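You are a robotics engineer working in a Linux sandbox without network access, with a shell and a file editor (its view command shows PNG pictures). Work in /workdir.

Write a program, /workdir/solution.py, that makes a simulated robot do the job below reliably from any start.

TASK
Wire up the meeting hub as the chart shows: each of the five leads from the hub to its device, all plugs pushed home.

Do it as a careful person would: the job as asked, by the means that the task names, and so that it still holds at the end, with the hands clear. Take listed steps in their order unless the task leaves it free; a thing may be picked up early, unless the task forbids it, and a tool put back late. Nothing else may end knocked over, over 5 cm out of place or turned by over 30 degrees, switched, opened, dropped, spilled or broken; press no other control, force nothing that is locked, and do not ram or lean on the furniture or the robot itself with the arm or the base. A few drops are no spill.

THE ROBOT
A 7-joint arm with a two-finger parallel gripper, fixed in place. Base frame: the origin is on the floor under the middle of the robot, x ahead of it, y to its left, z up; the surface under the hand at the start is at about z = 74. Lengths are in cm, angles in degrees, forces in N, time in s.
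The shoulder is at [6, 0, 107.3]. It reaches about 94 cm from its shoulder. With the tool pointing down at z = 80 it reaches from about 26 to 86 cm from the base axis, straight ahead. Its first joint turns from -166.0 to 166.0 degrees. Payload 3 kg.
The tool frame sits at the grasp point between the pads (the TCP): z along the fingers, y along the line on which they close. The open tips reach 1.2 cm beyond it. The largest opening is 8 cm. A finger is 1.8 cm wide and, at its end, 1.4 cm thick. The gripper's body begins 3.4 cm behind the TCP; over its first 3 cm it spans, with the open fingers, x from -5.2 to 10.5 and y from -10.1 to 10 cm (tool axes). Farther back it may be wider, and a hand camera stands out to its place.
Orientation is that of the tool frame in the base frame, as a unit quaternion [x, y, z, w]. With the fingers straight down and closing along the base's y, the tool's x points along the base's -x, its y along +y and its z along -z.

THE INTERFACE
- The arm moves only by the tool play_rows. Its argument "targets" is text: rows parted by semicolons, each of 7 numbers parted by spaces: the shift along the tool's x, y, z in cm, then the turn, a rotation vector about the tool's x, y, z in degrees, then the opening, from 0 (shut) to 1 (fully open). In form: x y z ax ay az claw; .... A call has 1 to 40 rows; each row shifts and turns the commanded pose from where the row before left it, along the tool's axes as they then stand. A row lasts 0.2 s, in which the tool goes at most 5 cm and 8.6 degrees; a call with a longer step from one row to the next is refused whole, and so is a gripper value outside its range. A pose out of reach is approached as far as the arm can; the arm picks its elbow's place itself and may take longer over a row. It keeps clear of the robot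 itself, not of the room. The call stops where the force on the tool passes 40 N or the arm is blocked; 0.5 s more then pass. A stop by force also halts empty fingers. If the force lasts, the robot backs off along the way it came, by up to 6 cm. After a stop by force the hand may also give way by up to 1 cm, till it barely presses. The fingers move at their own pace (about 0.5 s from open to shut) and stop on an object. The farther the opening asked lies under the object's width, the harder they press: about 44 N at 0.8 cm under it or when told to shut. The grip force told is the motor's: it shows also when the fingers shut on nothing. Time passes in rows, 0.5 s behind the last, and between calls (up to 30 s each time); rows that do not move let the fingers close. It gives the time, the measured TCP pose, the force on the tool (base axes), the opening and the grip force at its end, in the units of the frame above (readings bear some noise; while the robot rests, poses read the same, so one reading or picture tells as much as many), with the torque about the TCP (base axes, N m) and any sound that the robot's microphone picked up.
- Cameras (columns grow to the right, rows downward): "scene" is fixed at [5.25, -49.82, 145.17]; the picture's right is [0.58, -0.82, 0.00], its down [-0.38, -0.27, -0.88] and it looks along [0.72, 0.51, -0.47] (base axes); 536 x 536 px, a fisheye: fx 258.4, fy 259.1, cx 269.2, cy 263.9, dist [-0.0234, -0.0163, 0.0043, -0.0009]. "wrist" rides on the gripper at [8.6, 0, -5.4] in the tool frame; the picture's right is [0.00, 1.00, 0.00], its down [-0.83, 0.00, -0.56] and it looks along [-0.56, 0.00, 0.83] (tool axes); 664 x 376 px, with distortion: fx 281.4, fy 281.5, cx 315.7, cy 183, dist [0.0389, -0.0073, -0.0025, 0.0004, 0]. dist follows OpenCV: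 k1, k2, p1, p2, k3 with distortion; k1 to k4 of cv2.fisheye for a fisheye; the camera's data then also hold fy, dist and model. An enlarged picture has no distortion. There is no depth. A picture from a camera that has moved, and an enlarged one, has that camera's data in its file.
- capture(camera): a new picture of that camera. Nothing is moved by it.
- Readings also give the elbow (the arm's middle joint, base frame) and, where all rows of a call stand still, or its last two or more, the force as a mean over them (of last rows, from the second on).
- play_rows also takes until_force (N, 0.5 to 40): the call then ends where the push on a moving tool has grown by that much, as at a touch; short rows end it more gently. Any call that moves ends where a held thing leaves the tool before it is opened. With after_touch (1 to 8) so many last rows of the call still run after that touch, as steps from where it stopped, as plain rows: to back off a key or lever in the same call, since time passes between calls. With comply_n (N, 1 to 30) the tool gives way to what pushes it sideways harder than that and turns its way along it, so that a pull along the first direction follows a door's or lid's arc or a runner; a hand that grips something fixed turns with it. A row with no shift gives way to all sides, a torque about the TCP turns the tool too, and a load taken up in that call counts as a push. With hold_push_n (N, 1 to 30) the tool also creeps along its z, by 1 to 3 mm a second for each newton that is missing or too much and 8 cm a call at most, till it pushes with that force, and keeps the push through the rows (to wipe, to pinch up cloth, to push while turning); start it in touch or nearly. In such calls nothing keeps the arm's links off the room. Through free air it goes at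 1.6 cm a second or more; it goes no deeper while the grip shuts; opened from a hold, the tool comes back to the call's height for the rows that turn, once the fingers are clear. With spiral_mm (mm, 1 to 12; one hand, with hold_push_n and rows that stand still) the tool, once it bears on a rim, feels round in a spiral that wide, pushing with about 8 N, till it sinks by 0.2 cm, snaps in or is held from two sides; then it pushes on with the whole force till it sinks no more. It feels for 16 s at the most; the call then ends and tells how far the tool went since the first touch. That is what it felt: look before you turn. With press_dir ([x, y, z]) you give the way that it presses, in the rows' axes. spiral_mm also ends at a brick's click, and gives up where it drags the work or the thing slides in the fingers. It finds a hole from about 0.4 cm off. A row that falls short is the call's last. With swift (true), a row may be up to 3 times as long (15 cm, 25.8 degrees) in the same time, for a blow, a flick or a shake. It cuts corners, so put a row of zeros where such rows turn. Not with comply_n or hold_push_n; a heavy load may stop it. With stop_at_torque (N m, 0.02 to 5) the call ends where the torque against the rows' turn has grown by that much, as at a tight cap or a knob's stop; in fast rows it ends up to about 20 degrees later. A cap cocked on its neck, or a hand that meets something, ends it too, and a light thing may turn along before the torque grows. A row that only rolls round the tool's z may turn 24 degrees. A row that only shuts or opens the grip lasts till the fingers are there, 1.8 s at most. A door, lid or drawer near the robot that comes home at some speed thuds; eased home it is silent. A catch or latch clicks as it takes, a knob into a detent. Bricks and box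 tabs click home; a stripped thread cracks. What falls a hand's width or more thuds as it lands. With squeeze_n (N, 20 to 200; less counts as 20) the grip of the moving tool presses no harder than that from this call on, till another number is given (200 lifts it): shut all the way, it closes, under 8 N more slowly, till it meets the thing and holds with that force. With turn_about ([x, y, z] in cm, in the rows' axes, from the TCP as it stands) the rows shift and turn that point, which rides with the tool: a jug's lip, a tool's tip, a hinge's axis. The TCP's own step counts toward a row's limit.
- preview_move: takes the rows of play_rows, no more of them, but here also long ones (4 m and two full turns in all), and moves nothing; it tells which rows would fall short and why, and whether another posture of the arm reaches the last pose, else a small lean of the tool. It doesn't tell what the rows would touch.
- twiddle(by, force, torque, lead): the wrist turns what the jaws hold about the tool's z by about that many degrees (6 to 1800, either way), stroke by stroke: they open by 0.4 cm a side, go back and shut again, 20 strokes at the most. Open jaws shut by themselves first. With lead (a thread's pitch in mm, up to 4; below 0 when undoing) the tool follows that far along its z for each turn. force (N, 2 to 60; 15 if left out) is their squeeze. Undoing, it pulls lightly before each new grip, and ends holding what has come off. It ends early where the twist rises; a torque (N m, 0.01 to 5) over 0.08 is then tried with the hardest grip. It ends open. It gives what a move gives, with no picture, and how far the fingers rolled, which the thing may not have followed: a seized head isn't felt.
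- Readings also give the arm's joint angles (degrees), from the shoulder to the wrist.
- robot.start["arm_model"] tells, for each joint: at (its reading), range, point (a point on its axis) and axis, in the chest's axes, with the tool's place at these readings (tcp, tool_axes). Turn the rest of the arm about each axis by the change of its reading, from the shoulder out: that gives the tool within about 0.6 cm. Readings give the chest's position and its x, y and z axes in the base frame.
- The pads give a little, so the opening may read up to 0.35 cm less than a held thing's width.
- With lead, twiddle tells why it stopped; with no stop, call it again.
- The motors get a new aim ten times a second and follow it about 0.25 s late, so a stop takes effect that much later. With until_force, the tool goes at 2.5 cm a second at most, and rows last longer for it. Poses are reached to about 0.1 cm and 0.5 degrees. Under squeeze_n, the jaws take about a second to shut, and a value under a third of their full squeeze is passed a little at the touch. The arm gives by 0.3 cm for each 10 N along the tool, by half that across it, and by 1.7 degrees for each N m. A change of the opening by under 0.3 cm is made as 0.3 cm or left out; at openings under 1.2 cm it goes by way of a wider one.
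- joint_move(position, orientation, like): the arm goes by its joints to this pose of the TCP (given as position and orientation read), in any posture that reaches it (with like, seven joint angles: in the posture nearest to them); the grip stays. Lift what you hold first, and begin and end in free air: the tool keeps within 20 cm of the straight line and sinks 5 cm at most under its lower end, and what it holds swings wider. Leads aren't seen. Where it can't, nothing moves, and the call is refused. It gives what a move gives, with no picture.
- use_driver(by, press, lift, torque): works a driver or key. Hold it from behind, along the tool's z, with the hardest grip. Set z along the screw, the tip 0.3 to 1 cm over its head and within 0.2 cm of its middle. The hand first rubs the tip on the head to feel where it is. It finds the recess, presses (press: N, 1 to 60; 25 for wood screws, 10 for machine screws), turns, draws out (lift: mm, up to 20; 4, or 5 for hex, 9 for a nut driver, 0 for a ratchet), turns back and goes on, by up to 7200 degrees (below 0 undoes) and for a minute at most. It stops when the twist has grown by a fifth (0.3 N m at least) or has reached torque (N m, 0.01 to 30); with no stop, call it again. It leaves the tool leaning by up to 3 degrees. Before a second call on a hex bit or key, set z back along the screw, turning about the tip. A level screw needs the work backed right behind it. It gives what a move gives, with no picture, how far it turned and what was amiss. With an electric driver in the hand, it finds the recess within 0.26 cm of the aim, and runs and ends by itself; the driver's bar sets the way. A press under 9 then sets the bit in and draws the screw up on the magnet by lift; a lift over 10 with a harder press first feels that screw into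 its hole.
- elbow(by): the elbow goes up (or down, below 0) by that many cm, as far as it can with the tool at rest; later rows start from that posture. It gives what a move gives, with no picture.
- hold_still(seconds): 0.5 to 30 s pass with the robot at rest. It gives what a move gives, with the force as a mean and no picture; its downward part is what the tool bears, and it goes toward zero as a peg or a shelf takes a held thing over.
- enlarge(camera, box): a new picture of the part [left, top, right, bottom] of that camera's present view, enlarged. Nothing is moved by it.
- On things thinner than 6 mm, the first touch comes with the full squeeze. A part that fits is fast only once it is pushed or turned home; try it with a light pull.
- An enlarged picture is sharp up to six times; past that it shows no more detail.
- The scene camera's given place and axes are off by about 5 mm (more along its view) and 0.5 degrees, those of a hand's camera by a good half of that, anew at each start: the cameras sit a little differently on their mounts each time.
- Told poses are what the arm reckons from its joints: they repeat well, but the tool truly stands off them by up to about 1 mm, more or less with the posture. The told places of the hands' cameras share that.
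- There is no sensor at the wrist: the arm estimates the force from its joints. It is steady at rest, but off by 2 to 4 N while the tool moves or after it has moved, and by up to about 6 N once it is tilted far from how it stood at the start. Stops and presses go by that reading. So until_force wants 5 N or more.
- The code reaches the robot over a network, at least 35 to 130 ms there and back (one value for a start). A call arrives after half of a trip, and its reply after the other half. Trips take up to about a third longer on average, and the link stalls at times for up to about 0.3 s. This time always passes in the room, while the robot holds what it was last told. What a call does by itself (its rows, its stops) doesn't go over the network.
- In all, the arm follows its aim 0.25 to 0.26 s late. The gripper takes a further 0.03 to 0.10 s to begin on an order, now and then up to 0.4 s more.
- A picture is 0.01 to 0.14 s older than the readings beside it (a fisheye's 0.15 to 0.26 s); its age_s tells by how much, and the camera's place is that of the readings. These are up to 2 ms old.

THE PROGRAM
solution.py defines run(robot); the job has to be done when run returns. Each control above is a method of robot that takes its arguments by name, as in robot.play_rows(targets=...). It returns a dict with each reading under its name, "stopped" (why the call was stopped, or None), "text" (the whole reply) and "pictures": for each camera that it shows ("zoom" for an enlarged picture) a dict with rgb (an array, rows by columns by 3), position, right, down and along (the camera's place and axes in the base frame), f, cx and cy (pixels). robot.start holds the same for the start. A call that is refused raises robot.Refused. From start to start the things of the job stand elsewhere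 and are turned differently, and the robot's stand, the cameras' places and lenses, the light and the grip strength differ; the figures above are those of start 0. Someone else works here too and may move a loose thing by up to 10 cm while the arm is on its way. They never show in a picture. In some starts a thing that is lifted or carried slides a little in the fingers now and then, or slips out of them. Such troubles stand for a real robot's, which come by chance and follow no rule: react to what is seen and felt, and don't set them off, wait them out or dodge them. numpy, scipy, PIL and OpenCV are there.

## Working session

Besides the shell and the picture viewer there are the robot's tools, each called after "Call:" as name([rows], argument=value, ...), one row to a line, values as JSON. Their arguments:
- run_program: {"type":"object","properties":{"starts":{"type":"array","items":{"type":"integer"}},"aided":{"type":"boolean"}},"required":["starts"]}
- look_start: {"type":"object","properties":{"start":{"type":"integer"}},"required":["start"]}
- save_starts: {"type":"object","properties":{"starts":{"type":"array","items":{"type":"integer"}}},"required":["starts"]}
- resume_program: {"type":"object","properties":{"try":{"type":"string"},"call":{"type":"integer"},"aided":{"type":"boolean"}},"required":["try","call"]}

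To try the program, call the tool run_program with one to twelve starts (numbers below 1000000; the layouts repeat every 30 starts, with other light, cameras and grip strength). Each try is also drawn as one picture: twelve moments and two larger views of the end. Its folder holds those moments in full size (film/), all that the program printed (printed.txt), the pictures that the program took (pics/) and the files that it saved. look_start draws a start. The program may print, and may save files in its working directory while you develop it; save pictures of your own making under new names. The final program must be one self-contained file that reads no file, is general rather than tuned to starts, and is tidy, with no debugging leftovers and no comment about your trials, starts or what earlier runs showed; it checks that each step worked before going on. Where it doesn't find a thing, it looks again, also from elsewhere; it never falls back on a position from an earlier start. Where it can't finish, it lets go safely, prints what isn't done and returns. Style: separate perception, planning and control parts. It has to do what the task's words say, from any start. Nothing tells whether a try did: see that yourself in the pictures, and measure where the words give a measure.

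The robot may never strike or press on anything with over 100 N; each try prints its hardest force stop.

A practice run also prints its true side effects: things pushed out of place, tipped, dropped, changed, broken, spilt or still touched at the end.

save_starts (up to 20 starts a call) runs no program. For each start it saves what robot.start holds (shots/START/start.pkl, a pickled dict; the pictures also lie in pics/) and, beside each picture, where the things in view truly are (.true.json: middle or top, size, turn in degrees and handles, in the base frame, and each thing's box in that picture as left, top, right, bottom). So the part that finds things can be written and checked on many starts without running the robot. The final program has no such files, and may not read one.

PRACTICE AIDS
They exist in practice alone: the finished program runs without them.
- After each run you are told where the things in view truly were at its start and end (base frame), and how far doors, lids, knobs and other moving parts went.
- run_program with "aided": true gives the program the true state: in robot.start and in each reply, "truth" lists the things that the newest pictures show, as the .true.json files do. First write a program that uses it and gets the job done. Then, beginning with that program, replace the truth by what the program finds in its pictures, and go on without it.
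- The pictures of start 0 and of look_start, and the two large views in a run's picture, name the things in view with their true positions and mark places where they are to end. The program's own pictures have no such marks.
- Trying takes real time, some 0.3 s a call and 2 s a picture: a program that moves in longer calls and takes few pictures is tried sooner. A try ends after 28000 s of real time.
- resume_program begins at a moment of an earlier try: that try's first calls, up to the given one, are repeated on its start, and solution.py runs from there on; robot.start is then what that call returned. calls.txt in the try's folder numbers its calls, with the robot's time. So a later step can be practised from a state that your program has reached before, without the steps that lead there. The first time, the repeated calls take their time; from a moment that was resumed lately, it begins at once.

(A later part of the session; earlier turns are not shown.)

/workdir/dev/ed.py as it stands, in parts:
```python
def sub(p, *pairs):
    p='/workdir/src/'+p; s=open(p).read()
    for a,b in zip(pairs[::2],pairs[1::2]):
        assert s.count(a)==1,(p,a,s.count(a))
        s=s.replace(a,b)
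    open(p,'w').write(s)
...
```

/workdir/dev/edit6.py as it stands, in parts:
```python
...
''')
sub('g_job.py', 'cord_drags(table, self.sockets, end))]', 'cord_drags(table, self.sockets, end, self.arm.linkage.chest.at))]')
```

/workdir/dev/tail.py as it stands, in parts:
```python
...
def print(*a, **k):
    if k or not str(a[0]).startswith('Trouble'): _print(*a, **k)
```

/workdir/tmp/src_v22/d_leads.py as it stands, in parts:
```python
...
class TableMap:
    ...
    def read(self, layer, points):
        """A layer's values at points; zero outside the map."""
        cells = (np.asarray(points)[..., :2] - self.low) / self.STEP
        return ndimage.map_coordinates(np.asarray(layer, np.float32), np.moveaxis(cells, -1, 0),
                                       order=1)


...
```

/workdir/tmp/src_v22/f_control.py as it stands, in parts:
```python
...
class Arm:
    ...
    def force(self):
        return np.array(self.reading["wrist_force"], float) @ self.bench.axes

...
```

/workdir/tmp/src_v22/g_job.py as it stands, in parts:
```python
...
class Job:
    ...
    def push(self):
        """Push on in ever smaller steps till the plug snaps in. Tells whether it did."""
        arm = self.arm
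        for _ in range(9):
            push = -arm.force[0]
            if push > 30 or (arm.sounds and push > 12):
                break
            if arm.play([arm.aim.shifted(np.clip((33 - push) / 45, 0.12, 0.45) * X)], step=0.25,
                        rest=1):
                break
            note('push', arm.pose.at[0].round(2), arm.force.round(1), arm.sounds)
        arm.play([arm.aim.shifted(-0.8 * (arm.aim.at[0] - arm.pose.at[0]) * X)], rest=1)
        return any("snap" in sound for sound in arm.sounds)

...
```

View /workdir/tmp/m.png

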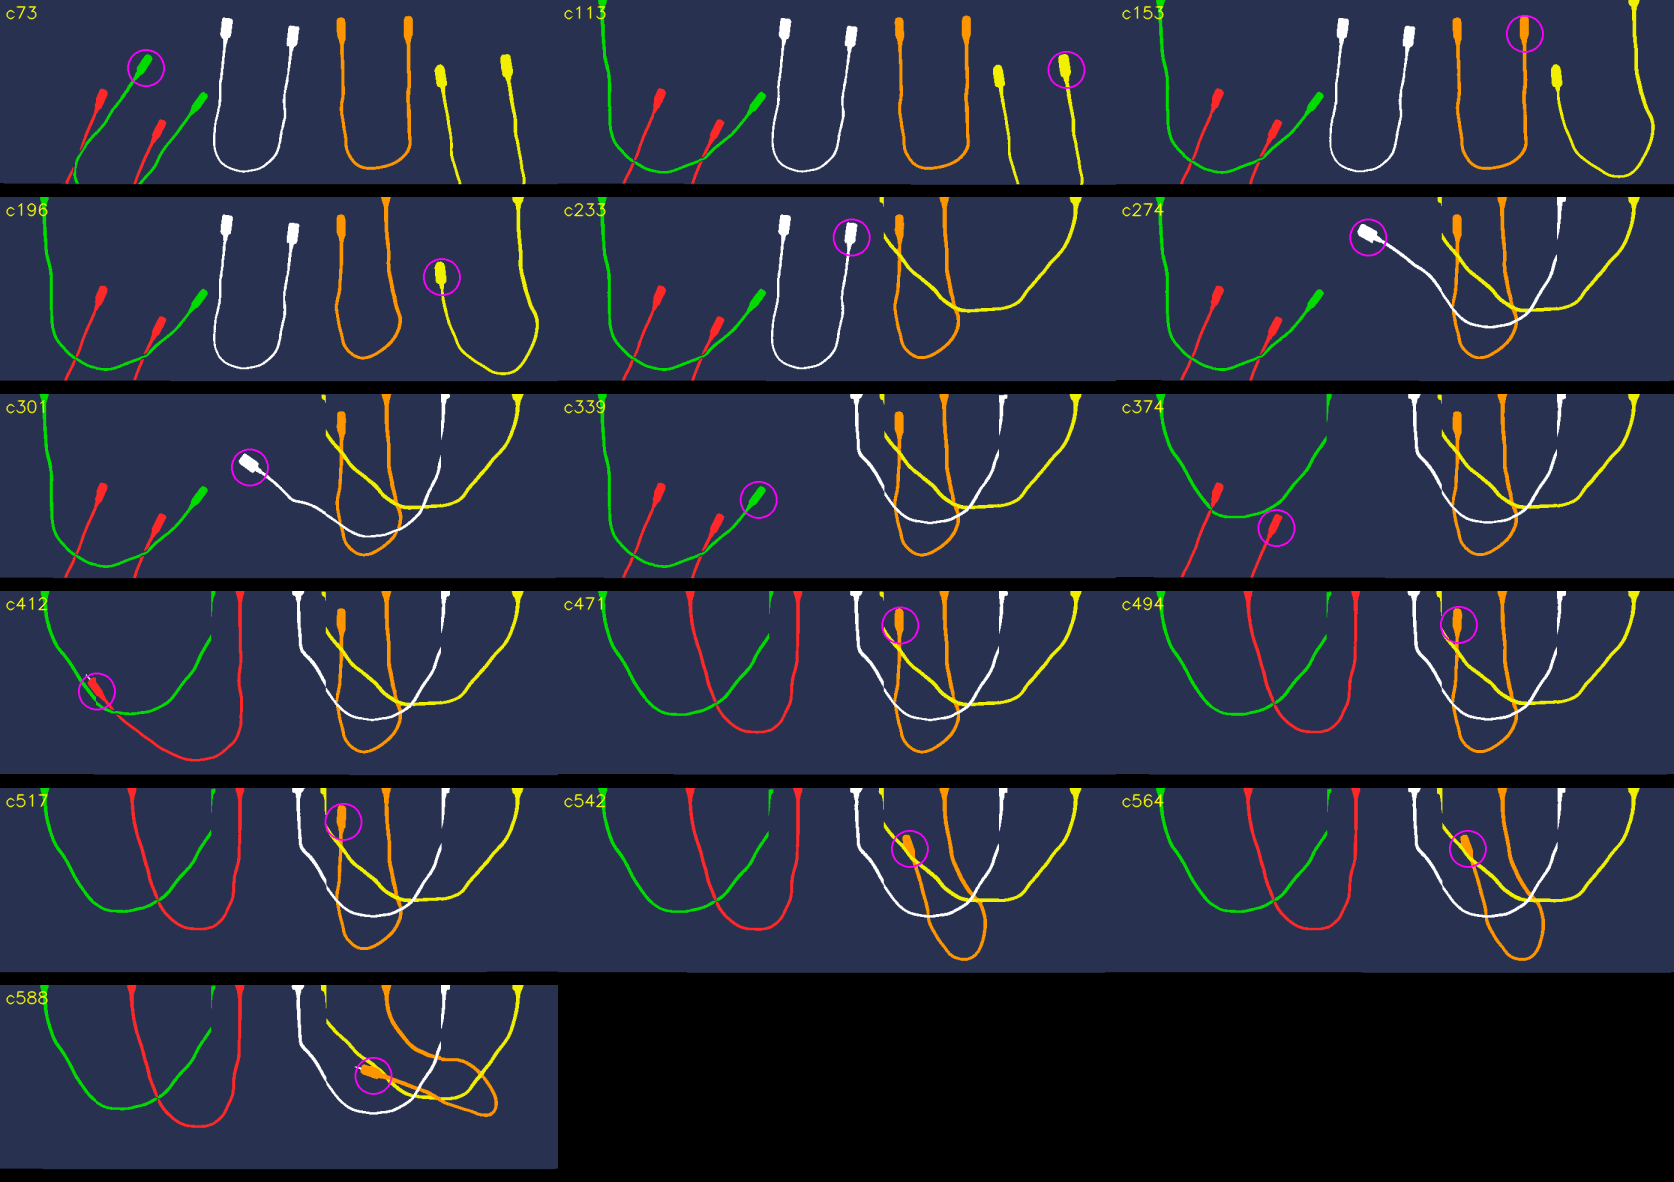

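```bash
cd /workdir/dev; for f in ../runs/0*/replies.txt; do grep -n -m1 "stops so far" $f | cut -d: -f1 | while read n; do echo $f; sed -n "$((n-1)),${n}p" $f | sed 's/| joint angles[^|]*|//; s/| *joints allow[^|]*//' | cut -c1-330; done; done | tail -40; python - <<'E'
import glob,re,numpy as np
def nums(s): return [float(v) for v in re.findall(r'-?\d+\.?\d*(?:e[-+]\d+)?', s)]
order='gD rD gH rH oH wH yH oD wD yD'.split(); F=[];S=[];LAST=[]
for d in sorted(glob.glob('/workdir/runs/02[0129]_*')):
    N=open(d+'/notes.txt').read().splitlines()
    s=np.array([nums(l.split('] ',1)[1])[:4] for l in N if 'seated' in l][-10:])
    if len(s)<10: continue
    dx=s[:,0]-np.median(s[:,0]); seq=[]
    for l in N:
        if ' END ' in l: cur=l.split('END the ')[1][0]+('H' if 'hub' in l else 'D')
        if '] in ' in l: seq=[k for k in seq if k!=cur]+[cur]
    for i,k in enumerate(seq):
        if k[0] in 'gro': (S if any(o[0]==k[0] for o in seq[:i]) else F).append(dx[order.index(k)])
    LAST.append(dx[order.index(seq[-1])])
for n,v in (('first',F),('second',S),('last',LAST)): print(n,len(v),np.mean(v).round(3),np.mean(np.array(v)<-0.08).round(2),np.histogram(v,np.arange(-0.2,0.15,0.03))[0])
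E
```

```text
../runs/014_start202/replies.txt
351 play_rows {'until_force': 7} 4 | t: 421.4 | position: [38.49, 24.82, 75.87] | wrist_force: [0.0, -0.5, 0.3] | gripper_width: 3.09 | grip_force: 0.0  joints allow a turn about the tool's z of: [190.0, -280.0]
352 play_rows {'until_force': 6} 6 | t: 422.8 | position: [38.49, 24.79, 75.4] | wrist_force: [1.5, 0.6, 2.0] | gripper_width: 3.09 | grip_force: 0.1  joints allow a turn about the tool's z of: [190.0, -280.0] | stops so far: 1, the hardest at 40 N | stopped in row 5: the force on the tool passed its limit at 40 N (the readings 
../runs/017_start181/replies.txt
1139 play_rows {} 3 | t: 1528.2 | position: [62.7, 28.31, 76.46] | wrist_force: [-2.0, 0.1, -5.4] | mean force: [-1.47, -0.11, -5.13] | gripper_width: 1.95 | grip_force: 0.0  joints allow a turn about the tool's z of: [190.0, -290.0]
1140 play_rows {} 6 | t: 1530.6 | position: [62.24, 28.01, 78.32] | wrist_force: [-2.5, -3.1, -7.7] | gripper_width: 1.98 | grip_force: 0.1  joints allow a turn about the tool's z of: [180.0, -280.0] | stops so far: 1, the hardest at 43 N | stopped in row 5: the force on the tool passed its limit at 43 N (the readings are from a
../runs/017_start194/replies.txt
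398 play_rows {} 3 | t: 588.7 | position: [39.35, 33.81, 81.73] | wrist_force: [7.9, -1.4, -0.6] | mean force: [6.21, -0.19, -1.15] | gripper_width: 3.72 | grip_force: 0.0  joints allow a turn about the tool's z of: [160.0, -250.0]
399 joint_move {} 1 | t: 590.0 | position: [46.12, 31.18, 85.44] | wrist_force: [4.2, 29.7, -16.5] | gripper_width: 3.78 | grip_force: 0.0  stops so far: 1, the hardest at 59 N | stopped: the force on the tool passed its limit at 59 N (the readings are from after the stop); the commanded pose is now the measured one
../runs/017_start199/replies.txt
559 joint_move {} 1 | t: 819.4 | position: [49.11, 16.41, 81.07] | wrist_force: [-0.5, -1.7, -0.5] | gripper_width: 1.12 | grip_force: 30.1 | joint angles: [21.1, 16.4, -0.2, 144.2, 0.0, 19.4, 20.9]
560 play_rows {'until_force': 7} 12 | t: 822.6 | position: [49.1, 16.43, 75.23] | wrist_force: [0.6, -0.9, 0.5] | gripper_width: 1.12 | grip_force: 30.2  joints allow a turn about the tool's z of: [140.0, -280.0] | stops so far: 1, the hardest at 40 N | stopped in row 12: the force on the tool passed its limit at 40 N (the readi
../runs/017_start227/replies.txt
225 play_rows {} 3 | t: 302.6 | position: [-3.53, 62.34, 80.97] | wrist_force: [0.0, 1.0, -0.6] | mean force: [-0.05, 1.04, -0.68] | gripper_width: 2.81 | grip_force: 0.0  joints allow a turn about the tool's z of: [0.0, -310.0]
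226 play_rows {} 3 | t: 303.6 | position: [-3.5, 62.29, 79.58] | wrist_force: [-1.3, 0.8, -0.9] | gripper_width: 2.81 | grip_force: 0.0  joints allow a turn about the tool's z of: [0.0, -310.0] | stops so far: 1 | stopped in row 3: the arm was blocked (arm near the robot's body); the commanded pose is now the measured one
../runs/017_start238/replies.txt
342 play_rows {} 3 | t: 480.7 | position: [63.5, -1.93, 81.12] | wrist_force: [-0.5, 1.3, -1.1] | mean force: [-0.54, 1.36, -0.99] | gripper_width: 2.83 | grip_force: 0.0  joints allow a turn about the tool's z of: [180.0, -240.0]
343 play_rows {} 3 | t: 481.8 | position: [63.49, -1.94, 78.68] | wrist_force: [-3.0, 1.6, 2.9] | gripper_width: 2.8 | grip_force: 0.1  joints allow a turn about the tool's z of: [190.0, -240.0] | stops so far: 1, the hardest at 54 N | stopped in row 3: the force on the tool passed its limit at 54 N (the readings are from after 
../runs/018_start242/replies.txt
342 play_rows {'until_force': 7} 12 | t: 531.3 | position: [47.94, 1.89, 75.81] | wrist_force: [2.5, 0.9, 0.9] | gripper_width: 2.7 | grip_force: 0.0  joints allow a turn about the tool's z of: [210.0, -260.0]
343 play_rows {'until_force': 6} 10 | t: 532.9 | position: [47.86, 1.88, 75.49] | wrist_force: [2.7, 0.2, -1.9] | gripper_width: 2.7 | grip_force: 0.0  joints allow a turn about the tool's z of: [210.0, -260.0] | stops so far: 1, the hardest at 40 N | stopped in row 6: the force on the tool passed its limit at 40 N (the readings
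../runs/020_start275/replies.txt
711 joint_move {} 1 | t: 1086.8 | position: [56.04, 19.73, 81.0] | wrist_force: [3.4, -0.2, 0.1] | gripper_width: 1.17 | grip_force: 29.4 | joint angles: [36.5, 24.7, -13.9, 137.7, -4.2, 4.3, 28.5]
712 play_rows {'until_force': 7} 23 | t: 1092.0 | position: [56.12, 19.73, 75.44] | wrist_force: [5.0, -2.3, 0.2] | gripper_width: 1.17 | grip_force: 29.0  joints allow a turn about the tool's z of: [150.0, -290.0] | stops so far: 1, the hardest at 40 N | stopped in row 23: the force on the tool passed its limit at 40 N (the rea
first 141 -0.012 0.17 [ 1  2  9 11  9 16 40 25 21  4  3]
second 141 -0.005 0.12 [ 0  5  4  8  4 17 37 41 20  4  1]
last 47 -0.006 0.13 [ 0  1  3  2  2  5 12 14  5  3  0]
```

```bash
cd /workdir/dev; cat > w2.py <<'E'
import glob,re,sys,numpy as np
def nums(s): return [float(v) for v in re.findall(r'-?\d+\.?\d*(?:e[-+]\d+)?', s)]
order='gD rD gH rH oH wH yH oD wD yD'.split(); R=[]
for d in sorted(glob.glob('/workdir/runs/%s_*'%sys.argv[1])):
    N=open(d+'/notes.txt').read().splitlines()
    s=np.array([nums(l.split('] ',1)[1])[:4] for l in N if 'seated' in l][-10:])
    if len(s)<10: continue
    dx=s[:,0]-np.median(s[:,0]); P={}
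    for l in N:
        if ' END ' in l: cur=l.split('END the ')[1][0]+('H' if 'hub' in l else 'D')
        if '] in ' in l: P[cur]=[]
        if '] push ' in l: P[cur].append(nums(l.split('push')[1])[:2]+['snap' in l])
    for k,p in P.items():
        if len(p)>1: R.append((dx[order.index(k)],d[-9:],k,p))
R.sort()
for r in R[:22]+R[-8:]: print('%.2f'%r[0],r[1],r[2],' '.join('%.2f(%.0f)%s'%(x,-f,'*'*sn) for x,f,sn in r[3]))
inc=np.array([r[3][-2][1]-r[3][-1][1] for r in R]); dx=np.array([r[0] for r in R])
for a,b in ((-99,0),(0,2),(2,4),(4,6),(6,9),(9,99)):
    m=(inc>=a)&(inc<b); print(a,b,m.sum(),dx[m].mean().round(3),np.mean(dx[m]<-0.08).round(2))
print('final force',np.percentile([-r[3][-1][1] for r in R],[0,5,50,95,100]), 'steps',np.bincount([len(r[3]) for r in R]))
E
python w2.py "02[0129]"
```

```text
-0.18 start6049 gD -3.31(11) -2.93(14)*
-0.17 _start353 rD -3.12(12) -2.71(14)*
-0.16 start6012 gD -3.15(10) -2.77(14)*
-0.16 _start316 rD -3.16(11) -2.80(13)*
-0.16 _start347 gH -2.75(2) -2.60(10) -2.19(13)*
-0.15 _start320 rD -3.11(10) -2.74(12)*
-0.15 _start325 oD -3.27(9) -3.12(16) -2.76(19)*
-0.15 _start336 oH -2.55(4) -2.41(13) -2.00(18)*
-0.14 _start285 rD -3.44(11) -3.03(14)*
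-0.14 _start318 oH -2.39(12) -2.05(14)*
-0.14 _start272 gH -2.64(12) -2.63(24) -2.12(15) -1.98(22)*
-0.14 _start308 gD -3.14(12) -2.72(12)*
-0.14 _start326 oH -2.54(12) -2.16(16)*
-0.13 _start272 wH -2.29(7) -2.00(12)*
-0.13 start6019 rH -2.51(11) -2.09(16)*
-0.12 start6049 rH -2.41(12) -2.06(14)*
-0.12 _start321 gD -3.56(12) -3.38(21) -3.04(18)*
-0.12 _start342 gD -3.14(13) -2.73(14)*
-0.12 _start342 oH -2.27(10) -1.90(12)*
-0.12 _start325 rH -2.42(12) -2.08(14)*
-0.12 start6049 oH -2.40(12) -2.05(15)*
-0.12 start6020 oD -3.17(12) -2.82(15)*
0.09 _start320 gH -2.55(8) -2.19(13) -1.94(18)*
0.09 _start274 gH -2.74(9) -2.33(10)* -2.32(22)*
0.09 start6028 gH -2.31(8) -1.98(11) -1.77(20)*
0.10 start6049 wD -3.17(10) -2.84(12) -2.53(16)*
0.10 _start344 rH -2.39(10) -2.10(15) -1.88(19)*
0.11 _start316 rH -2.64(11) -2.22(11)* -2.21(24)*
0.11 _start344 gH -2.40(10) -1.96(11)* -1.95(26)*
0.12 _start344 rD -3.37(10) -3.06(14) -2.84(21)*
-99 0 45 -0.012 0.07
0 2 66 -0.022 0.18
2 4 100 -0.022 0.2
4 6 77 0.001 0.06
6 9 63 0.003 0.06
9 99 116 0.009 0.0
final force [12.   12.4  18.9  24.37 27.6 ] steps [  0   0 148 290  23   3   3]
```

```bash
cd /workdir; python - <<'E'
import sys; sys.path.insert(0,'/workdir/dev')
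from ed import *
sub('g_job.py',
'''        """Push on in ever smaller steps till the plug snaps in. Tells whether it did."""
        arm = self.arm
        for _ in range(9):
            push = -arm.force[0]
            if push > 30 or (arm.sounds and push > 12):
                break
''','''        """Push on in ever smaller steps till the plug has snapped in and bears on its stop, which
        comes a little later. Tells whether it snapped in."""
        arm, enough = self.arm, 30.0
        for _ in range(11):
            push = -arm.force[0]
            if arm.sounds:
                enough = min(enough, max(push + 5, 16))
            if push > enough:
                break
''')
E
./build.sh "Job.MOST_ROUNDS = 28"
```

```text
(no output)
```

Call:
run_program(starts=[6021,6023,6024,6025,6026,6027,6029,6003,6016,6007,6079,6035])

```text
start 6021: the program ran to its end; ended at 726 s after 489 calls; force stops 0; side effects: none; picture: runs/031_start6021/film.png
truly, at the start (base frame, cm): green lead middle [45.9, 32.0, 74.3]; green plug middle [60.2, 36.8, 74.6], turned -93.0 degrees; green plug middle [59.7, 25.8, 74.6], turned -93.0 degrees; red lead middle [44.2, 52.9, 74.2]; red plug middle [59.4, 53.9, 74.6], turned -107.0 degrees; red plug middle [56.1, 43.4, 74.6], turned -107.0 degrees; orange lead middle [53.3, -0.8, 74.3]; orange plug middle [68.1, 2.9, 74.6], turned -98.0 degrees; orange plug middle [66.6, -8.0, 74.6], turned -98.0 degrees; white lead middle [50.0, 12.2, 74.2]; white plug middle [61.4, 21.9, 74.5], turned -71.0 degrees; white plug middle [64.9, 11.4, 74.5], turned -71.0 degrees; yellow lead middle [43.6, -1.1, 74.3]; yellow plug middle [58.3, -4.6, 74.6], turned -125.0 degrees; yellow plug middle [52.0, -13.7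, 74.6], turned -125.0 degrees
truly, at the end (base frame, cm): green lead middle [59.5, 37.8, 75.3]; green plug middle [71.9, 23.8, 77.2], turned -90.0 degrees; red lead middle [58.2, 28.7, 75.4]; red plug middle [71.9, 19.4, 77.2], turned -90.0 degrees; orange lead middle [58.8, 3.3, 75.2]; orange plug middle [71.9, 15.0, 77.2], turned -90.0 degrees; orange plug middle [71.9, -4.5, 77.2], turned -90.0 degrees; white lead middle [59.1, -1.0, 75.5]; white plug middle [71.6, 10.6, 77.2], turned -90.0 degrees; white plug middle [71.6, -15.0, 77.2], turned -91.0 degrees; yellow lead middle [60.2, -10.1, 75.4]; yellow plug middle [71.8, 6.2, 77.2], turned -89.0 degrees; yellow plug middle [71.8, -26.2, 77.2], turned -91.0 degrees; sticky note pad middle [93.2, -24.0, 74.5], turned -86.0 degrees; sticky note pad middle [93.2, -35.0, 74.5], turned -97.0 degrees; sticky note pad middle [103.2, -24.0, 74.5], turned -93.0 degrees
All ten plugs are home.

start 6023: the program ran to its end; ended at 914 s after 616 calls; force stops 0; side effects: none; picture: runs/031_start6023/film.png
truly, at the start (base frame, cm): green lead middle [59.4, 25.8, 74.3]; green plug middle [73.0, 32.6, 74.6], turned -85.0 degrees; green plug middle [73.9, 21.7, 74.6], turned -85.0 degrees; red lead middle [47.5, 29.2, 74.3]; red plug middle [61.5, 35.0, 74.6], turned -88.0 degrees; red plug middle [61.8, 24.0, 74.6], turned -90.0 degrees; orange lead middle [43.5, -8.0, 74.3]; orange plug middle [55.1, 1.3, 74.6], turned -77.0 degrees; orange plug middle [58.8, -9.2, 74.6], turned -73.0 degrees; white lead middle [49.7, -7.4, 74.3]; white plug middle [62.7, 0.7, 74.5], turned -78.0 degrees; white plug middle [64.0, -10.0, 74.5], turned -79.0 degrees; yellow lead middle [54.0, -19.6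, 74.4]; yellow plug middle [69.2, -19.9, 74.6], turned -107.0 degrees; yellow plug middle [64.7, -30.1, 74.6], turned -114.0 degrees
truly, at the end (base frame, cm): green lead middle [54.6, 26.9, 75.5]; green plug middle [66.9, 13.8, 77.2], turned -90.0 degrees; red lead middle [53.8, 20.7, 75.2]; red plug middle [66.9, 27.5, 77.2], turned -90.0 degrees; red plug middle [66.9, 9.4, 77.2], turned -90.0 degrees; orange lead middle [53.3, -4.3, 75.4]; orange plug middle [66.9, 5.0, 77.2], turned -90.0 degrees; orange plug middle [66.9, -14.5, 77.2], turned -90.0 degrees; white lead middle [54.0, -12.2, 75.2]; white plug middle [66.6, 0.5, 77.2], turned -89.0 degrees; white plug middle [66.6, -25.0, 77.2], turned -90.0 degrees; yellow lead middle [55.2, -20.1, 75.6]; yellow plug middle [66.8, -3.9, 77.2], turned -90.0 degrees; yellow plug middle [66.8, -36.2, 77.2], turned -91.0 degrees; sticky note pad middle [88.2, -34.0, 74.5], turned -86.0 degrees; sticky note pad middle [88.2, -45.0, 74.5], turned -97.0 degrees
All ten plugs are home.

start 6024: the program ran to its end; ended at 755 s after 521 calls; force stops 0; side effects: none; picture: runs/031_start6024/film.png
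truly, at the start (base frame, cm): green lead middle [51.2, 35.1, 74.4]; green plug middle [66.1, 37.3, 74.6], turned -103.0 degrees; green plug middle [63.8, 26.7, 74.6], turned -106.0 degrees; red lead middle [50.6, 38.9, 74.5]; red plug middle [59.8, 52.2, 74.6], turned -51.0 degrees; red plug middle [64.7, 41.3, 74.7], turned -51.0 degrees; orange lead middle [54.7, 8.3, 74.3]; orange plug middle [68.3, 14.9, 74.6], turned -85.0 degrees; orange plug middle [69.2, 3.9, 74.6], turned -85.0 degrees; white lead middle [52.5, 24.2, 74.3]; white plug middle [66.8, 20.7, 74.5], turned -120.0 degrees; white plug middle [60.6, 11.6, 74.5], turned -126.0 degrees; yellow lead middle [51.8, -13.3, 74.3]; yellow plug middle [66.8, -15.4, 74.6], turned -119.0 degrees; yellow plug middle [61.4, -25.0, 74.6], turned -119.0 degrees
truly, at the end (base frame, cm): green lead middle [59.5, 38.1, 75.4]; green plug middle [71.9, 23.8, 77.2], turned -90.0 degrees; red lead middle [58.4, 27.4, 75.1]; red plug middle [71.9, 37.5, 77.2], turned -90.0 degrees; red plug middle [71.9, 19.4, 77.2], turned -90.0 degrees; orange lead middle [58.5, 3.8, 75.2]; orange plug middle [71.9, 15.0, 77.2], turned -90.0 degrees; orange plug middle [71.9, -4.5, 77.2], turned -90.0 degrees; white lead middle [59.0, -1.8, 75.4]; white plug middle [71.6, 10.6, 77.2], turned -90.0 degrees; white plug middle [71.6, -15.0, 77.2], turned -90.0 degrees; yellow lead middle [60.2, -10.2, 75.4]; yellow plug middle [71.8, 6.2, 77.2], turned -90.0 degrees; yellow plug middle [71.8, -26.2, 77.2], turned -90.0 degrees; sticky note pad middle [93.2, -24.0, 74.5], turned -86.0 degrees; sticky note pad middle [93.2, -35.0, 74.5], turned -97.0 degrees
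All ten plugs are home.

start 6025: the program ran to its end; ended at 818 s after 557 calls; force stops 0; side effects: none; picture: runs/031_start6025/film.png
truly, at the start (base frame, cm): green lead middle [14.6, 52.6, 74.3]; green plug middle [22.9, 65.3, 74.6], turned -54.0 degrees; green plug middle [29.3, 56.3, 74.6], turned -54.0 degrees; red lead middle [3.6, 61.3, 74.3]; red plug middle [8.6, 75.7, 74.6], turned -40.0 degrees; red plug middle [17.0, 68.5, 74.6], turned -40.0 degrees; orange lead middle [37.0, 28.8, 74.3]; orange plug middle [42.7, 42.8, 74.6], turned -42.0 degrees; orange plug middle [50.7, 35.3, 74.6], turned -44.0 degrees; white lead middle [35.3, 34.7, 74.2]; white plug middle [42.3, 47.9, 74.5], turned -50.0 degrees; white plug middle [49.5, 39.5, 74.5], turned -50.0 degrees; yellow lead middle [48.6, 9.0, 74.3]; yellow plug middle [49.0, 24.1, 74.6], turned -22.0 degrees; yellow plug middle [59.1, 19.9, 74.6], turned -22.0 degrees
truly, at the end (base frame, cm): green lead middle [15.3, 61.7, 75.4]; red lead middle [20.6, 55.4, 75.0]; orange lead middle [37.2, 38.4, 75.1]; orange plug middle [54.0, 40.6, 77.1], turned -45.0 degrees; white lead middle [43.3, 33.0, 75.4]; white plug middle [43.1, 51.1, 77.2], turned -45.0 degrees; white plug middle [61.3, 33.0, 77.2], turned -45.0 degrees; yellow lead middle [49.7, 28.4, 75.5]; yellow plug middle [46.4, 48.1, 77.2], turned -45.0 degrees; yellow plug middle [69.3, 25.2, 77.2], turned -45.0 degrees; sticky note pad middle [82.9, 41.9, 74.5], turned -41.0 degrees; sticky note pad middle [90.6, 34.1, 74.5], turned -52.0 degrees; sticky note pad middle [89.9, 48.9, 74.5], turned -48.0 degrees; sticky note pad middle [97.7, 41.2, 74.5], turned -39.0 degrees; wiring chart middle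 [63.1, 66.7, 87.3], turned -43.0 degrees
All ten plugs are home.

start 6026: the program ran to its end; ended at 867 s after 584 calls; force stops 0; side effects: none; picture: runs/031_start6026/film.png
truly, at the start (base frame, cm): green lead middle [28.2, 38.4, 74.3]; green plug middle [32.3, 52.9, 74.6], turned -34.0 degrees; green plug middle [41.2, 46.4, 74.6], turned -38.0 degrees; red lead middle [24.4, 61.0, 74.3]; red plug middle [28.4, 75.6, 74.6], turned -36.0 degrees; red plug middle [37.3, 69.1, 74.6], turned -36.0 degrees; orange lead middle [51.4, 22.3, 74.3]; orange plug middle [50.2, 37.3, 74.6], turned -17.0 degrees; orange plug middle [60.7, 34.2, 74.6], turned -17.0 degrees; white lead middle [30.2, 47.4, 74.3]; white plug middle [30.0, 62.5, 74.5], turned -18.0 degrees; white plug middle [40.7, 58.0, 74.5], turned -23.0 degrees; yellow lead middle [46.6, 11.4, 73.9]; yellow plug middle [54.1, 24.4, 74.6], turned -51.0 degrees; yellow plug middle [61.1, 15.8, 74.6], turned -50.0 degrees
truly, at the end (base frame, cm): green lead middle [22.1, 62.0, 75.4]; green plug middle [20.8, 80.9, 77.2], turned -45.0 degrees; green plug middle [41.1, 60.6, 77.2], turned -45.0 degrees; red lead middle [27.9, 54.5, 75.3]; red plug middle [31.4, 70.3, 77.2], turned -45.0 degrees; red plug middle [44.2, 57.5, 77.2], turned -45.0 degrees; orange lead middle [46.5, 36.8, 75.1]; orange plug middle [47.3, 54.4, 77.2], turned -45.0 degrees; orange plug middle [61.1, 40.6, 77.2], turned -45.0 degrees; white lead middle [49.3, 34.7, 75.4]; white plug middle [50.2, 51.1, 77.2], turned -45.0 degrees; white plug middle [68.3, 33.0, 77.2], turned -45.0 degrees; yellow lead middle [56.7, 28.4, 75.5]; yellow plug middle [53.5, 48.1, 77.2], turned -44.0 degrees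; yellow plug middle [76.4, 25.2, 77.2], turned -45.0 degrees; sticky note pad middle [89.9, 41.9, 74.5], turned -41.0 degrees
All ten plugs are home.

start 6027: the program ran to its end; ended at 721 s after 513 calls; force stops 0; side effects: none; picture: runs/031_start6027/film.png
truly, at the start (base frame, cm): green lead middle [21.1, 46.7, 74.3]; green plug middle [34.9, 53.1, 74.6], turned -44.0 degrees; red lead middle [0.9, 59.7, 74.3]; orange lead middle [40.3, 24.1, 74.5]; orange plug middle [51.6, 34.3, 74.6], turned -68.0 degrees; orange plug middle [55.4, 24.1, 74.6], turned -71.0 degrees; white lead middle [38.0, 30.7, 74.2]; white plug middle [37.1, 45.6, 74.5], turned -19.0 degrees; white plug middle [47.5, 42.2, 74.5], turned -22.0 degrees; yellow lead middle [50.5, 21.1, 74.3]; yellow plug middle [59.4, 33.3, 74.6], turned -57.0 degrees; yellow plug middle [65.3, 24.1, 74.6], turned -57.0 degrees
truly, at the end (base frame, cm): green lead middle [22.1, 54.9, 75.4]; red lead middle [28.8, 46.6, 75.2]; red plug middle [44.2, 50.4, 77.2], turned -45.0 degrees; orange lead middle [46.1, 29.9, 75.3]; orange plug middle [47.3, 47.3, 77.2], turned -45.0 degrees; orange plug middle [61.1, 33.5, 77.2], turned -45.0 degrees; white lead middle [49.6, 27.0, 75.4]; white plug middle [50.2, 44.0, 77.2], turned -45.0 degrees; white plug middle [68.3, 25.9, 77.2], turned -46.0 degrees; yellow lead middle [56.8, 21.4, 75.2]; yellow plug middle [53.5, 41.0, 77.2], turned -45.0 degrees; yellow plug middle [76.4, 18.1, 77.2], turned -45.0 degrees; sticky note pad middle [89.9, 34.8, 74.5], turned -41.0 degrees; sticky note pad middle [97.7, 27.0, 74.5], turned -52.0 degrees; sticky note pad middle [97.0, 41.9, 74.5], turned -48.0 degrees; sticky note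 pad middle [104.8, 34.1, 74.5], turned -39.0 degrees
All ten plugs are home.

start 6029: the program ran to its end; ended at 791 s after 506 calls; force stops 0; side effects: none; picture: runs/031_start6029/film.png
truly, at the start (base frame, cm): green lead middle [44.1, 17.7, 74.3]; green plug middle [56.8, 26.0, 74.6], turned -78.0 degrees; green plug middle [59.1, 15.3, 74.6], turned -78.0 degrees; red lead middle [43.2, 34.6, 74.3]; red plug middle [55.5, 43.5, 74.6], turned -75.0 degrees; red plug middle [58.3, 32.9, 74.6], turned -75.0 degrees; orange lead middle [46.5, -13.3, 74.3]; orange plug middle [61.3, -9.9, 74.6], turned -98.0 degrees; orange plug middle [59.6, -20.8, 74.6], turned -98.0 degrees; white lead middle [45.3, 11.2, 74.3]; white plug middle [60.2, 10.1, 74.5], turned -115.0 degrees; white plug middle [55.3, 0.3, 74.5], turned -115.0 degrees; yellow lead middle [38.2, -31.5, 74.2]; yellow plug middle [51.1, -23.7, 74.6], turned -80.0 degrees; yellow plug middle [53.0, -34.6, 74.6], turned -80.0 degrees
truly, at the end (base frame, cm): green lead middle [54.5, 28.4, 75.3]; green plug middle [66.9, 42.5, 77.2], turned -90.0 degrees; green plug middle [66.9, 13.8, 77.2], turned -90.0 degrees; red lead middle [53.3, 17.8, 75.3]; red plug middle [66.9, 27.5, 77.2], turned -90.0 degrees; red plug middle [66.9, 9.4, 77.2], turned -90.0 degrees; orange lead middle [54.5, -8.3, 75.3]; orange plug middle [66.9, 5.0, 77.2], turned -90.0 degrees; orange plug middle [66.9, -14.5, 77.2], turned -90.0 degrees; white lead middle [54.0, -12.1, 75.4]; white plug middle [66.6, 0.6, 77.2], turned -90.0 degrees; white plug middle [66.6, -25.0, 77.2], turned -90.0 degrees; yellow lead middle [56.2, -17.3, 75.6]; yellow plug middle [66.8, -3.8, 77.2], turned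 -90.0 degrees; yellow plug middle [66.8, -36.1, 77.2], turned -92.0 degrees; sticky note pad middle [88.2, -34.0, 74.5], turned -86.0 degrees
All ten plugs are home.

start 6003: the program ran to its end; ended at 759 s after 514 calls; force stops 0; side effects: none; picture: runs/031_start6003/film.png
truly, at the start (base frame, cm): green lead middle [16.9, 45.9, 74.3]; green plug middle [26.2, 57.8, 74.6], turned -57.0 degrees; green plug middle [32.4, 47.6, 74.6], turned -59.0 degrees; red lead middle [1.0, 62.9, 74.3]; red plug middle [5.1, 77.5, 74.6], turned -37.0 degrees; red plug middle [13.8, 70.9, 74.6], turned -37.0 degrees; orange lead middle [38.4, 33.0, 74.3]; orange plug middle [45.6, 46.3, 74.6], turned -50.0 degrees; orange plug middle [52.7, 38.0, 74.6], turned -50.0 degrees; white lead middle [24.8, 35.8, 74.3]; white plug middle [26.7, 49.6, 74.5], turned -39.0 degrees; white plug middle [38.0, 45.0, 74.5], turned -34.0 degrees; yellow lead middle [44.1, 12.7, 74.2]
truly, at the end (base frame, cm): green lead middle [15.6, 61.6, 75.3]; red lead middle [19.5, 57.0, 75.3]; orange lead middle [39.8, 36.4, 75.3]; orange plug middle [54.0, 40.6, 77.2], turned -45.0 degrees; white lead middle [42.5, 33.9, 75.5]; white plug middle [43.2, 51.1, 77.2], turned -45.0 degrees; white plug middle [61.1, 33.0, 77.2], turned -49.0 degrees; yellow lead middle [49.7, 28.4, 75.6]; yellow plug middle [46.4, 48.1, 77.2], turned -45.0 degrees; yellow plug middle [69.3, 25.2, 77.2], turned -45.0 degrees; sticky note pad middle [82.9, 41.9, 74.5], turned -41.0 degrees; sticky note pad middle [90.7, 34.1, 74.5], turned -52.0 degrees; sticky note pad middle [89.9, 48.9, 74.5], turned -48.0 degrees; sticky note pad middle [97.7, 41.2, 74.5], turned -39.0 degrees
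All ten plugs are home.

start 6016: the program ran to its end; ended at 752 s after 510 calls; force stops 1, the hardest at 40 N; side effects: none; picture: runs/031_start6016/film.png
truly, at the start (base frame, cm): green lead middle [2.4, 51.1, 74.5]; green plug middle [15.3, 58.7, 74.6], turned -79.0 degrees; green plug middle [17.4, 47.9, 74.6], turned -81.0 degrees; red lead middle [-5.3, 49.4, 74.0]; red plug middle [6.3, 59.8, 74.6], turned -68.0 degrees; red plug middle [9.5, 49.4, 74.6], turned -72.0 degrees; orange lead middle [36.8, 25.7, 74.3]; orange plug middle [42.7, 39.7, 74.6], turned -44.0 degrees; orange plug middle [50.6, 32.0, 74.6], turned -44.0 degrees; white lead middle [21.5, 40.3, 74.2]; white plug middle [29.1, 53.1, 74.5], turned -52.0 degrees; white plug middle [35.8, 44.5, 74.5], turned -52.0 degrees; yellow lead middle [45.0, 7.9, 74.3]; yellow plug middle [48.8, 22.5, 74.6], turned -36.0 degrees; yellow plug middle [57.7, 16.0, 74.6], turned -36.0 degrees
truly, at the end (base frame, cm): green lead middle [11.3, 58.6, 75.4]; green plug middle [10.2, 77.3, 77.2], turned -45.0 degrees; green plug middle [30.5, 57.1, 77.2], turned -45.0 degrees; red lead middle [18.0, 50.3, 75.3]; red plug middle [20.8, 66.8, 77.2], turned -45.0 degrees; red plug middle [33.6, 54.0, 77.2], turned -45.0 degrees; orange lead middle [38.5, 32.7, 75.4]; orange plug middle [36.7, 50.8, 77.2], turned -45.0 degrees; orange plug middle [50.5, 37.0, 77.2], turned -45.0 degrees; white lead middle [40.1, 29.2, 75.3]; white plug middle [39.6, 47.6, 77.2], turned -45.0 degrees; white plug middle [57.7, 29.4, 77.2], turned -45.0 degrees; yellow lead middle [45.5, 25.8, 75.4]; yellow plug middle [42.8, 44.6, 77.2], turned -47.0 degrees; yellow plug middle [65.8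, 21.7, 77.2], turned -46.0 degrees; sticky note pad middle [79.3, 38.3, 74.5], turned -41.0 degrees
All ten plugs are home.

start 6007: the program ran to its end; ended at 769 s after 520 calls; force stops 0; side effects: none; picture: runs/031_start6007/film.png
truly, at the start (base frame, cm): green lead middle [45.2, 39.8, 74.3]; green plug middle [59.8, 43.8, 74.6], turned -96.0 degrees; green plug middle [58.7, 32.8, 74.6], turned -96.0 degrees; red lead middle [38.1, 46.4, 74.3]; red plug middle [52.4, 51.3, 74.6], turned -92.0 degrees; red plug middle [52.0, 40.3, 74.6], turned -93.0 degrees; orange lead middle [41.2, 16.7, 74.3]; orange plug middle [56.0, 20.6, 74.6], turned -98.0 degrees; orange plug middle [54.5, 9.8, 74.6], turned -99.0 degrees; white lead middle [45.7, 26.4, 74.3]; white plug middle [60.7, 26.4, 74.5], turned -112.0 degrees; white plug middle [56.5, 16.2, 74.5], turned -108.0 degrees; yellow lead middle [39.5, 4.0, 74.3]; yellow plug middle [54.3, 0.9, 74.6], turned -119.0 degrees; yellow plug middle [48.4, -7.9, 74.6], turned -125.0 degrees
truly, at the end (base frame, cm): green lead middle [54.5, 43.3, 75.5]; green plug middle [66.9, 28.8, 77.2], turned -90.0 degrees; red lead middle [53.3, 32.8, 75.3]; red plug middle [66.9, 24.4, 77.2], turned -90.0 degrees; orange lead middle [53.4, 11.0, 75.3]; orange plug middle [66.9, 20.0, 77.2], turned -90.0 degrees; orange plug middle [66.9, 0.5, 77.2], turned -90.0 degrees; white lead middle [54.0, 2.5, 75.5]; white plug middle [66.7, 15.6, 77.2], turned -90.0 degrees; white plug middle [66.6, -10.0, 77.2], turned -90.0 degrees; yellow lead middle [55.2, -5.1, 75.3]; yellow plug middle [66.8, 11.1, 77.2], turned -89.0 degrees; yellow plug middle [66.8, -21.2, 77.2], turned -90.0 degrees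; sticky note pad middle [88.2, -19.0, 74.5], turned -86.0 degrees; sticky note pad middle [88.2, -30.0, 74.5], turned -97.0 degrees; sticky note pad middle [98.2, -19.0, 74.5], turned -93.0 degrees
All ten plugs are home.

start 6079: the program ran to its end; ended at 928 s after 594 calls; force stops 0; side effects: none; picture: runs/031_start6079/film.png
truly, at the start (base frame, cm): green lead middle [36.5, 25.5, 74.3]; green plug middle [51.4, 23.0, 74.6], turned -121.0 degrees; green plug middle [45.8, 13.5, 74.6], turned -120.0 degrees; red lead middle [44.3, 28.4, 74.5]; red plug middle [54.7, 38.0, 74.6], turned -60.0 degrees; red plug middle [60.1, 28.5, 74.6], turned -60.0 degrees; orange lead middle [42.1, -10.7, 74.3]; orange plug middle [55.5, -3.7, 74.6], turned -84.0 degrees; orange plug middle [56.7, -14.6, 74.6], turned -84.0 degrees; white lead middle [40.3, 14.9, 74.2]; white plug middle [54.8, 17.6, 74.5], turned -102.0 degrees; white plug middle [53.0, 6.7, 74.5], turned -101.0 degrees; yellow lead middle [40.1, -29.9, 74.3]; yellow plug middle [55.2, -28.5, 74.6], turned -106.0 degrees; yellow plug middle [52.1, -39.1, 74.6], turned -106.0 degrees; drinking glass middle [80.7, 36.0, 78.4], turned -90.0 degrees
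truly, at the end (base frame, cm): green lead middle [44.5, 22.5, 75.7]; green plug middle [56.9, 8.8, 77.2], turned -90.0 degrees; red lead middle [46.1, 11.4, 76.4]; red plug middle [56.9, 4.4, 77.2], turned -90.0 degrees; orange lead middle [43.4, -9.6, 75.2]; orange plug middle [56.9, 0.0, 77.2], turned -90.0 degrees; orange plug middle [56.9, -19.5, 77.2], turned -90.0 degrees; white lead middle [44.0, -17.3, 75.4]; white plug middle [56.6, -4.4, 77.2], turned -90.0 degrees; white plug middle [56.6, -30.0, 77.2], turned -90.0 degrees; yellow lead middle [45.2, -25.0, 75.4]; yellow plug middle [56.8, -8.8, 77.2], turned -89.0 degrees; yellow plug middle [56.8, -41.2, 77.2], turned -91.0 degrees; sticky note pad middle [78.2, -39.0, 74.5], turned -86.0 degrees; sticky note pad middle [78.2, -50.0, 74.5], turned -97.0 degrees; sticky note pad middle [88.2, -39.0, 74.5], turned -93.0 degrees
All ten plugs are home.

start 6035: the program ran to its end; ended at 1765 s after 1063 calls; force stops 0; side effects: none; picture: runs/031_start6035/film.png
truly, at the start (base frame, cm): green lead middle [44.6, 39.6, 74.4]; green plug middle [59.8, 42.8, 74.6], turned -96.0 degrees; green plug middle [57.3, 32.2, 74.6], turned -98.0 degrees; red lead middle [31.3, 46.5, 74.0]; red plug middle [42.5, 56.3, 74.6], turned -69.0 degrees; red plug middle [46.6, 46.1, 74.6], turned -72.0 degrees; orange lead middle [41.2, 0.1, 74.3]; orange plug middle [51.3, 11.4, 74.6], turned -63.0 degrees; orange plug middle [56.3, 1.6, 74.6], turned -63.0 degrees; white lead middle [40.2, 28.6, 74.3]; white plug middle [54.2, 27.9, 74.5], turned -120.0 degrees; white plug middle [51.1, 17.3, 74.5], turned -114.0 degrees; yellow lead middle [38.4, -16.1, 74.3]; yellow plug middle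 [51.4, -8.4, 74.6], turned -81.0 degrees; yellow plug middle [53.1, -19.2, 74.6], turned -81.0 degrees
truly, at the end (base frame, cm): green lead middle [49.6, 43.0, 75.2]; green plug middle [61.9, 57.5, 77.2], turned -90.0 degrees; green plug middle [61.9, 28.8, 77.2], turned -90.0 degrees; red lead middle [50.4, 30.5, 75.2]; red plug middle [61.9, 42.5, 77.2], turned -90.0 degrees; red plug middle [56.9, 33.8, 75.0], turned -58.0 degrees; orange lead middle [49.0, 10.2, 75.7]; orange plug middle [61.9, 20.0, 77.2], turned 179.0 degrees; orange plug middle [61.9, 0.5, 77.2], turned -90.0 degrees; white lead middle [49.5, 7.8, 75.4]; white plug middle [51.2, 26.0, 75.0], turned -156.0 degrees; white plug middle [61.6, -9.9, 77.2], turned -92.0 degrees; yellow lead middle [50.2, -5.2, 75.4]; yellow plug middle [61.8, 11.2, 77.2], turned -89.0 degrees; yellow plug middle [61.8, -21.2, 77.2], turned -91.0 degrees; wiring chart middle [87.7, 18.6, 87.3], turned -89.0 degrees
Not done: the red lead at the hub, the white lead at the hub.
```

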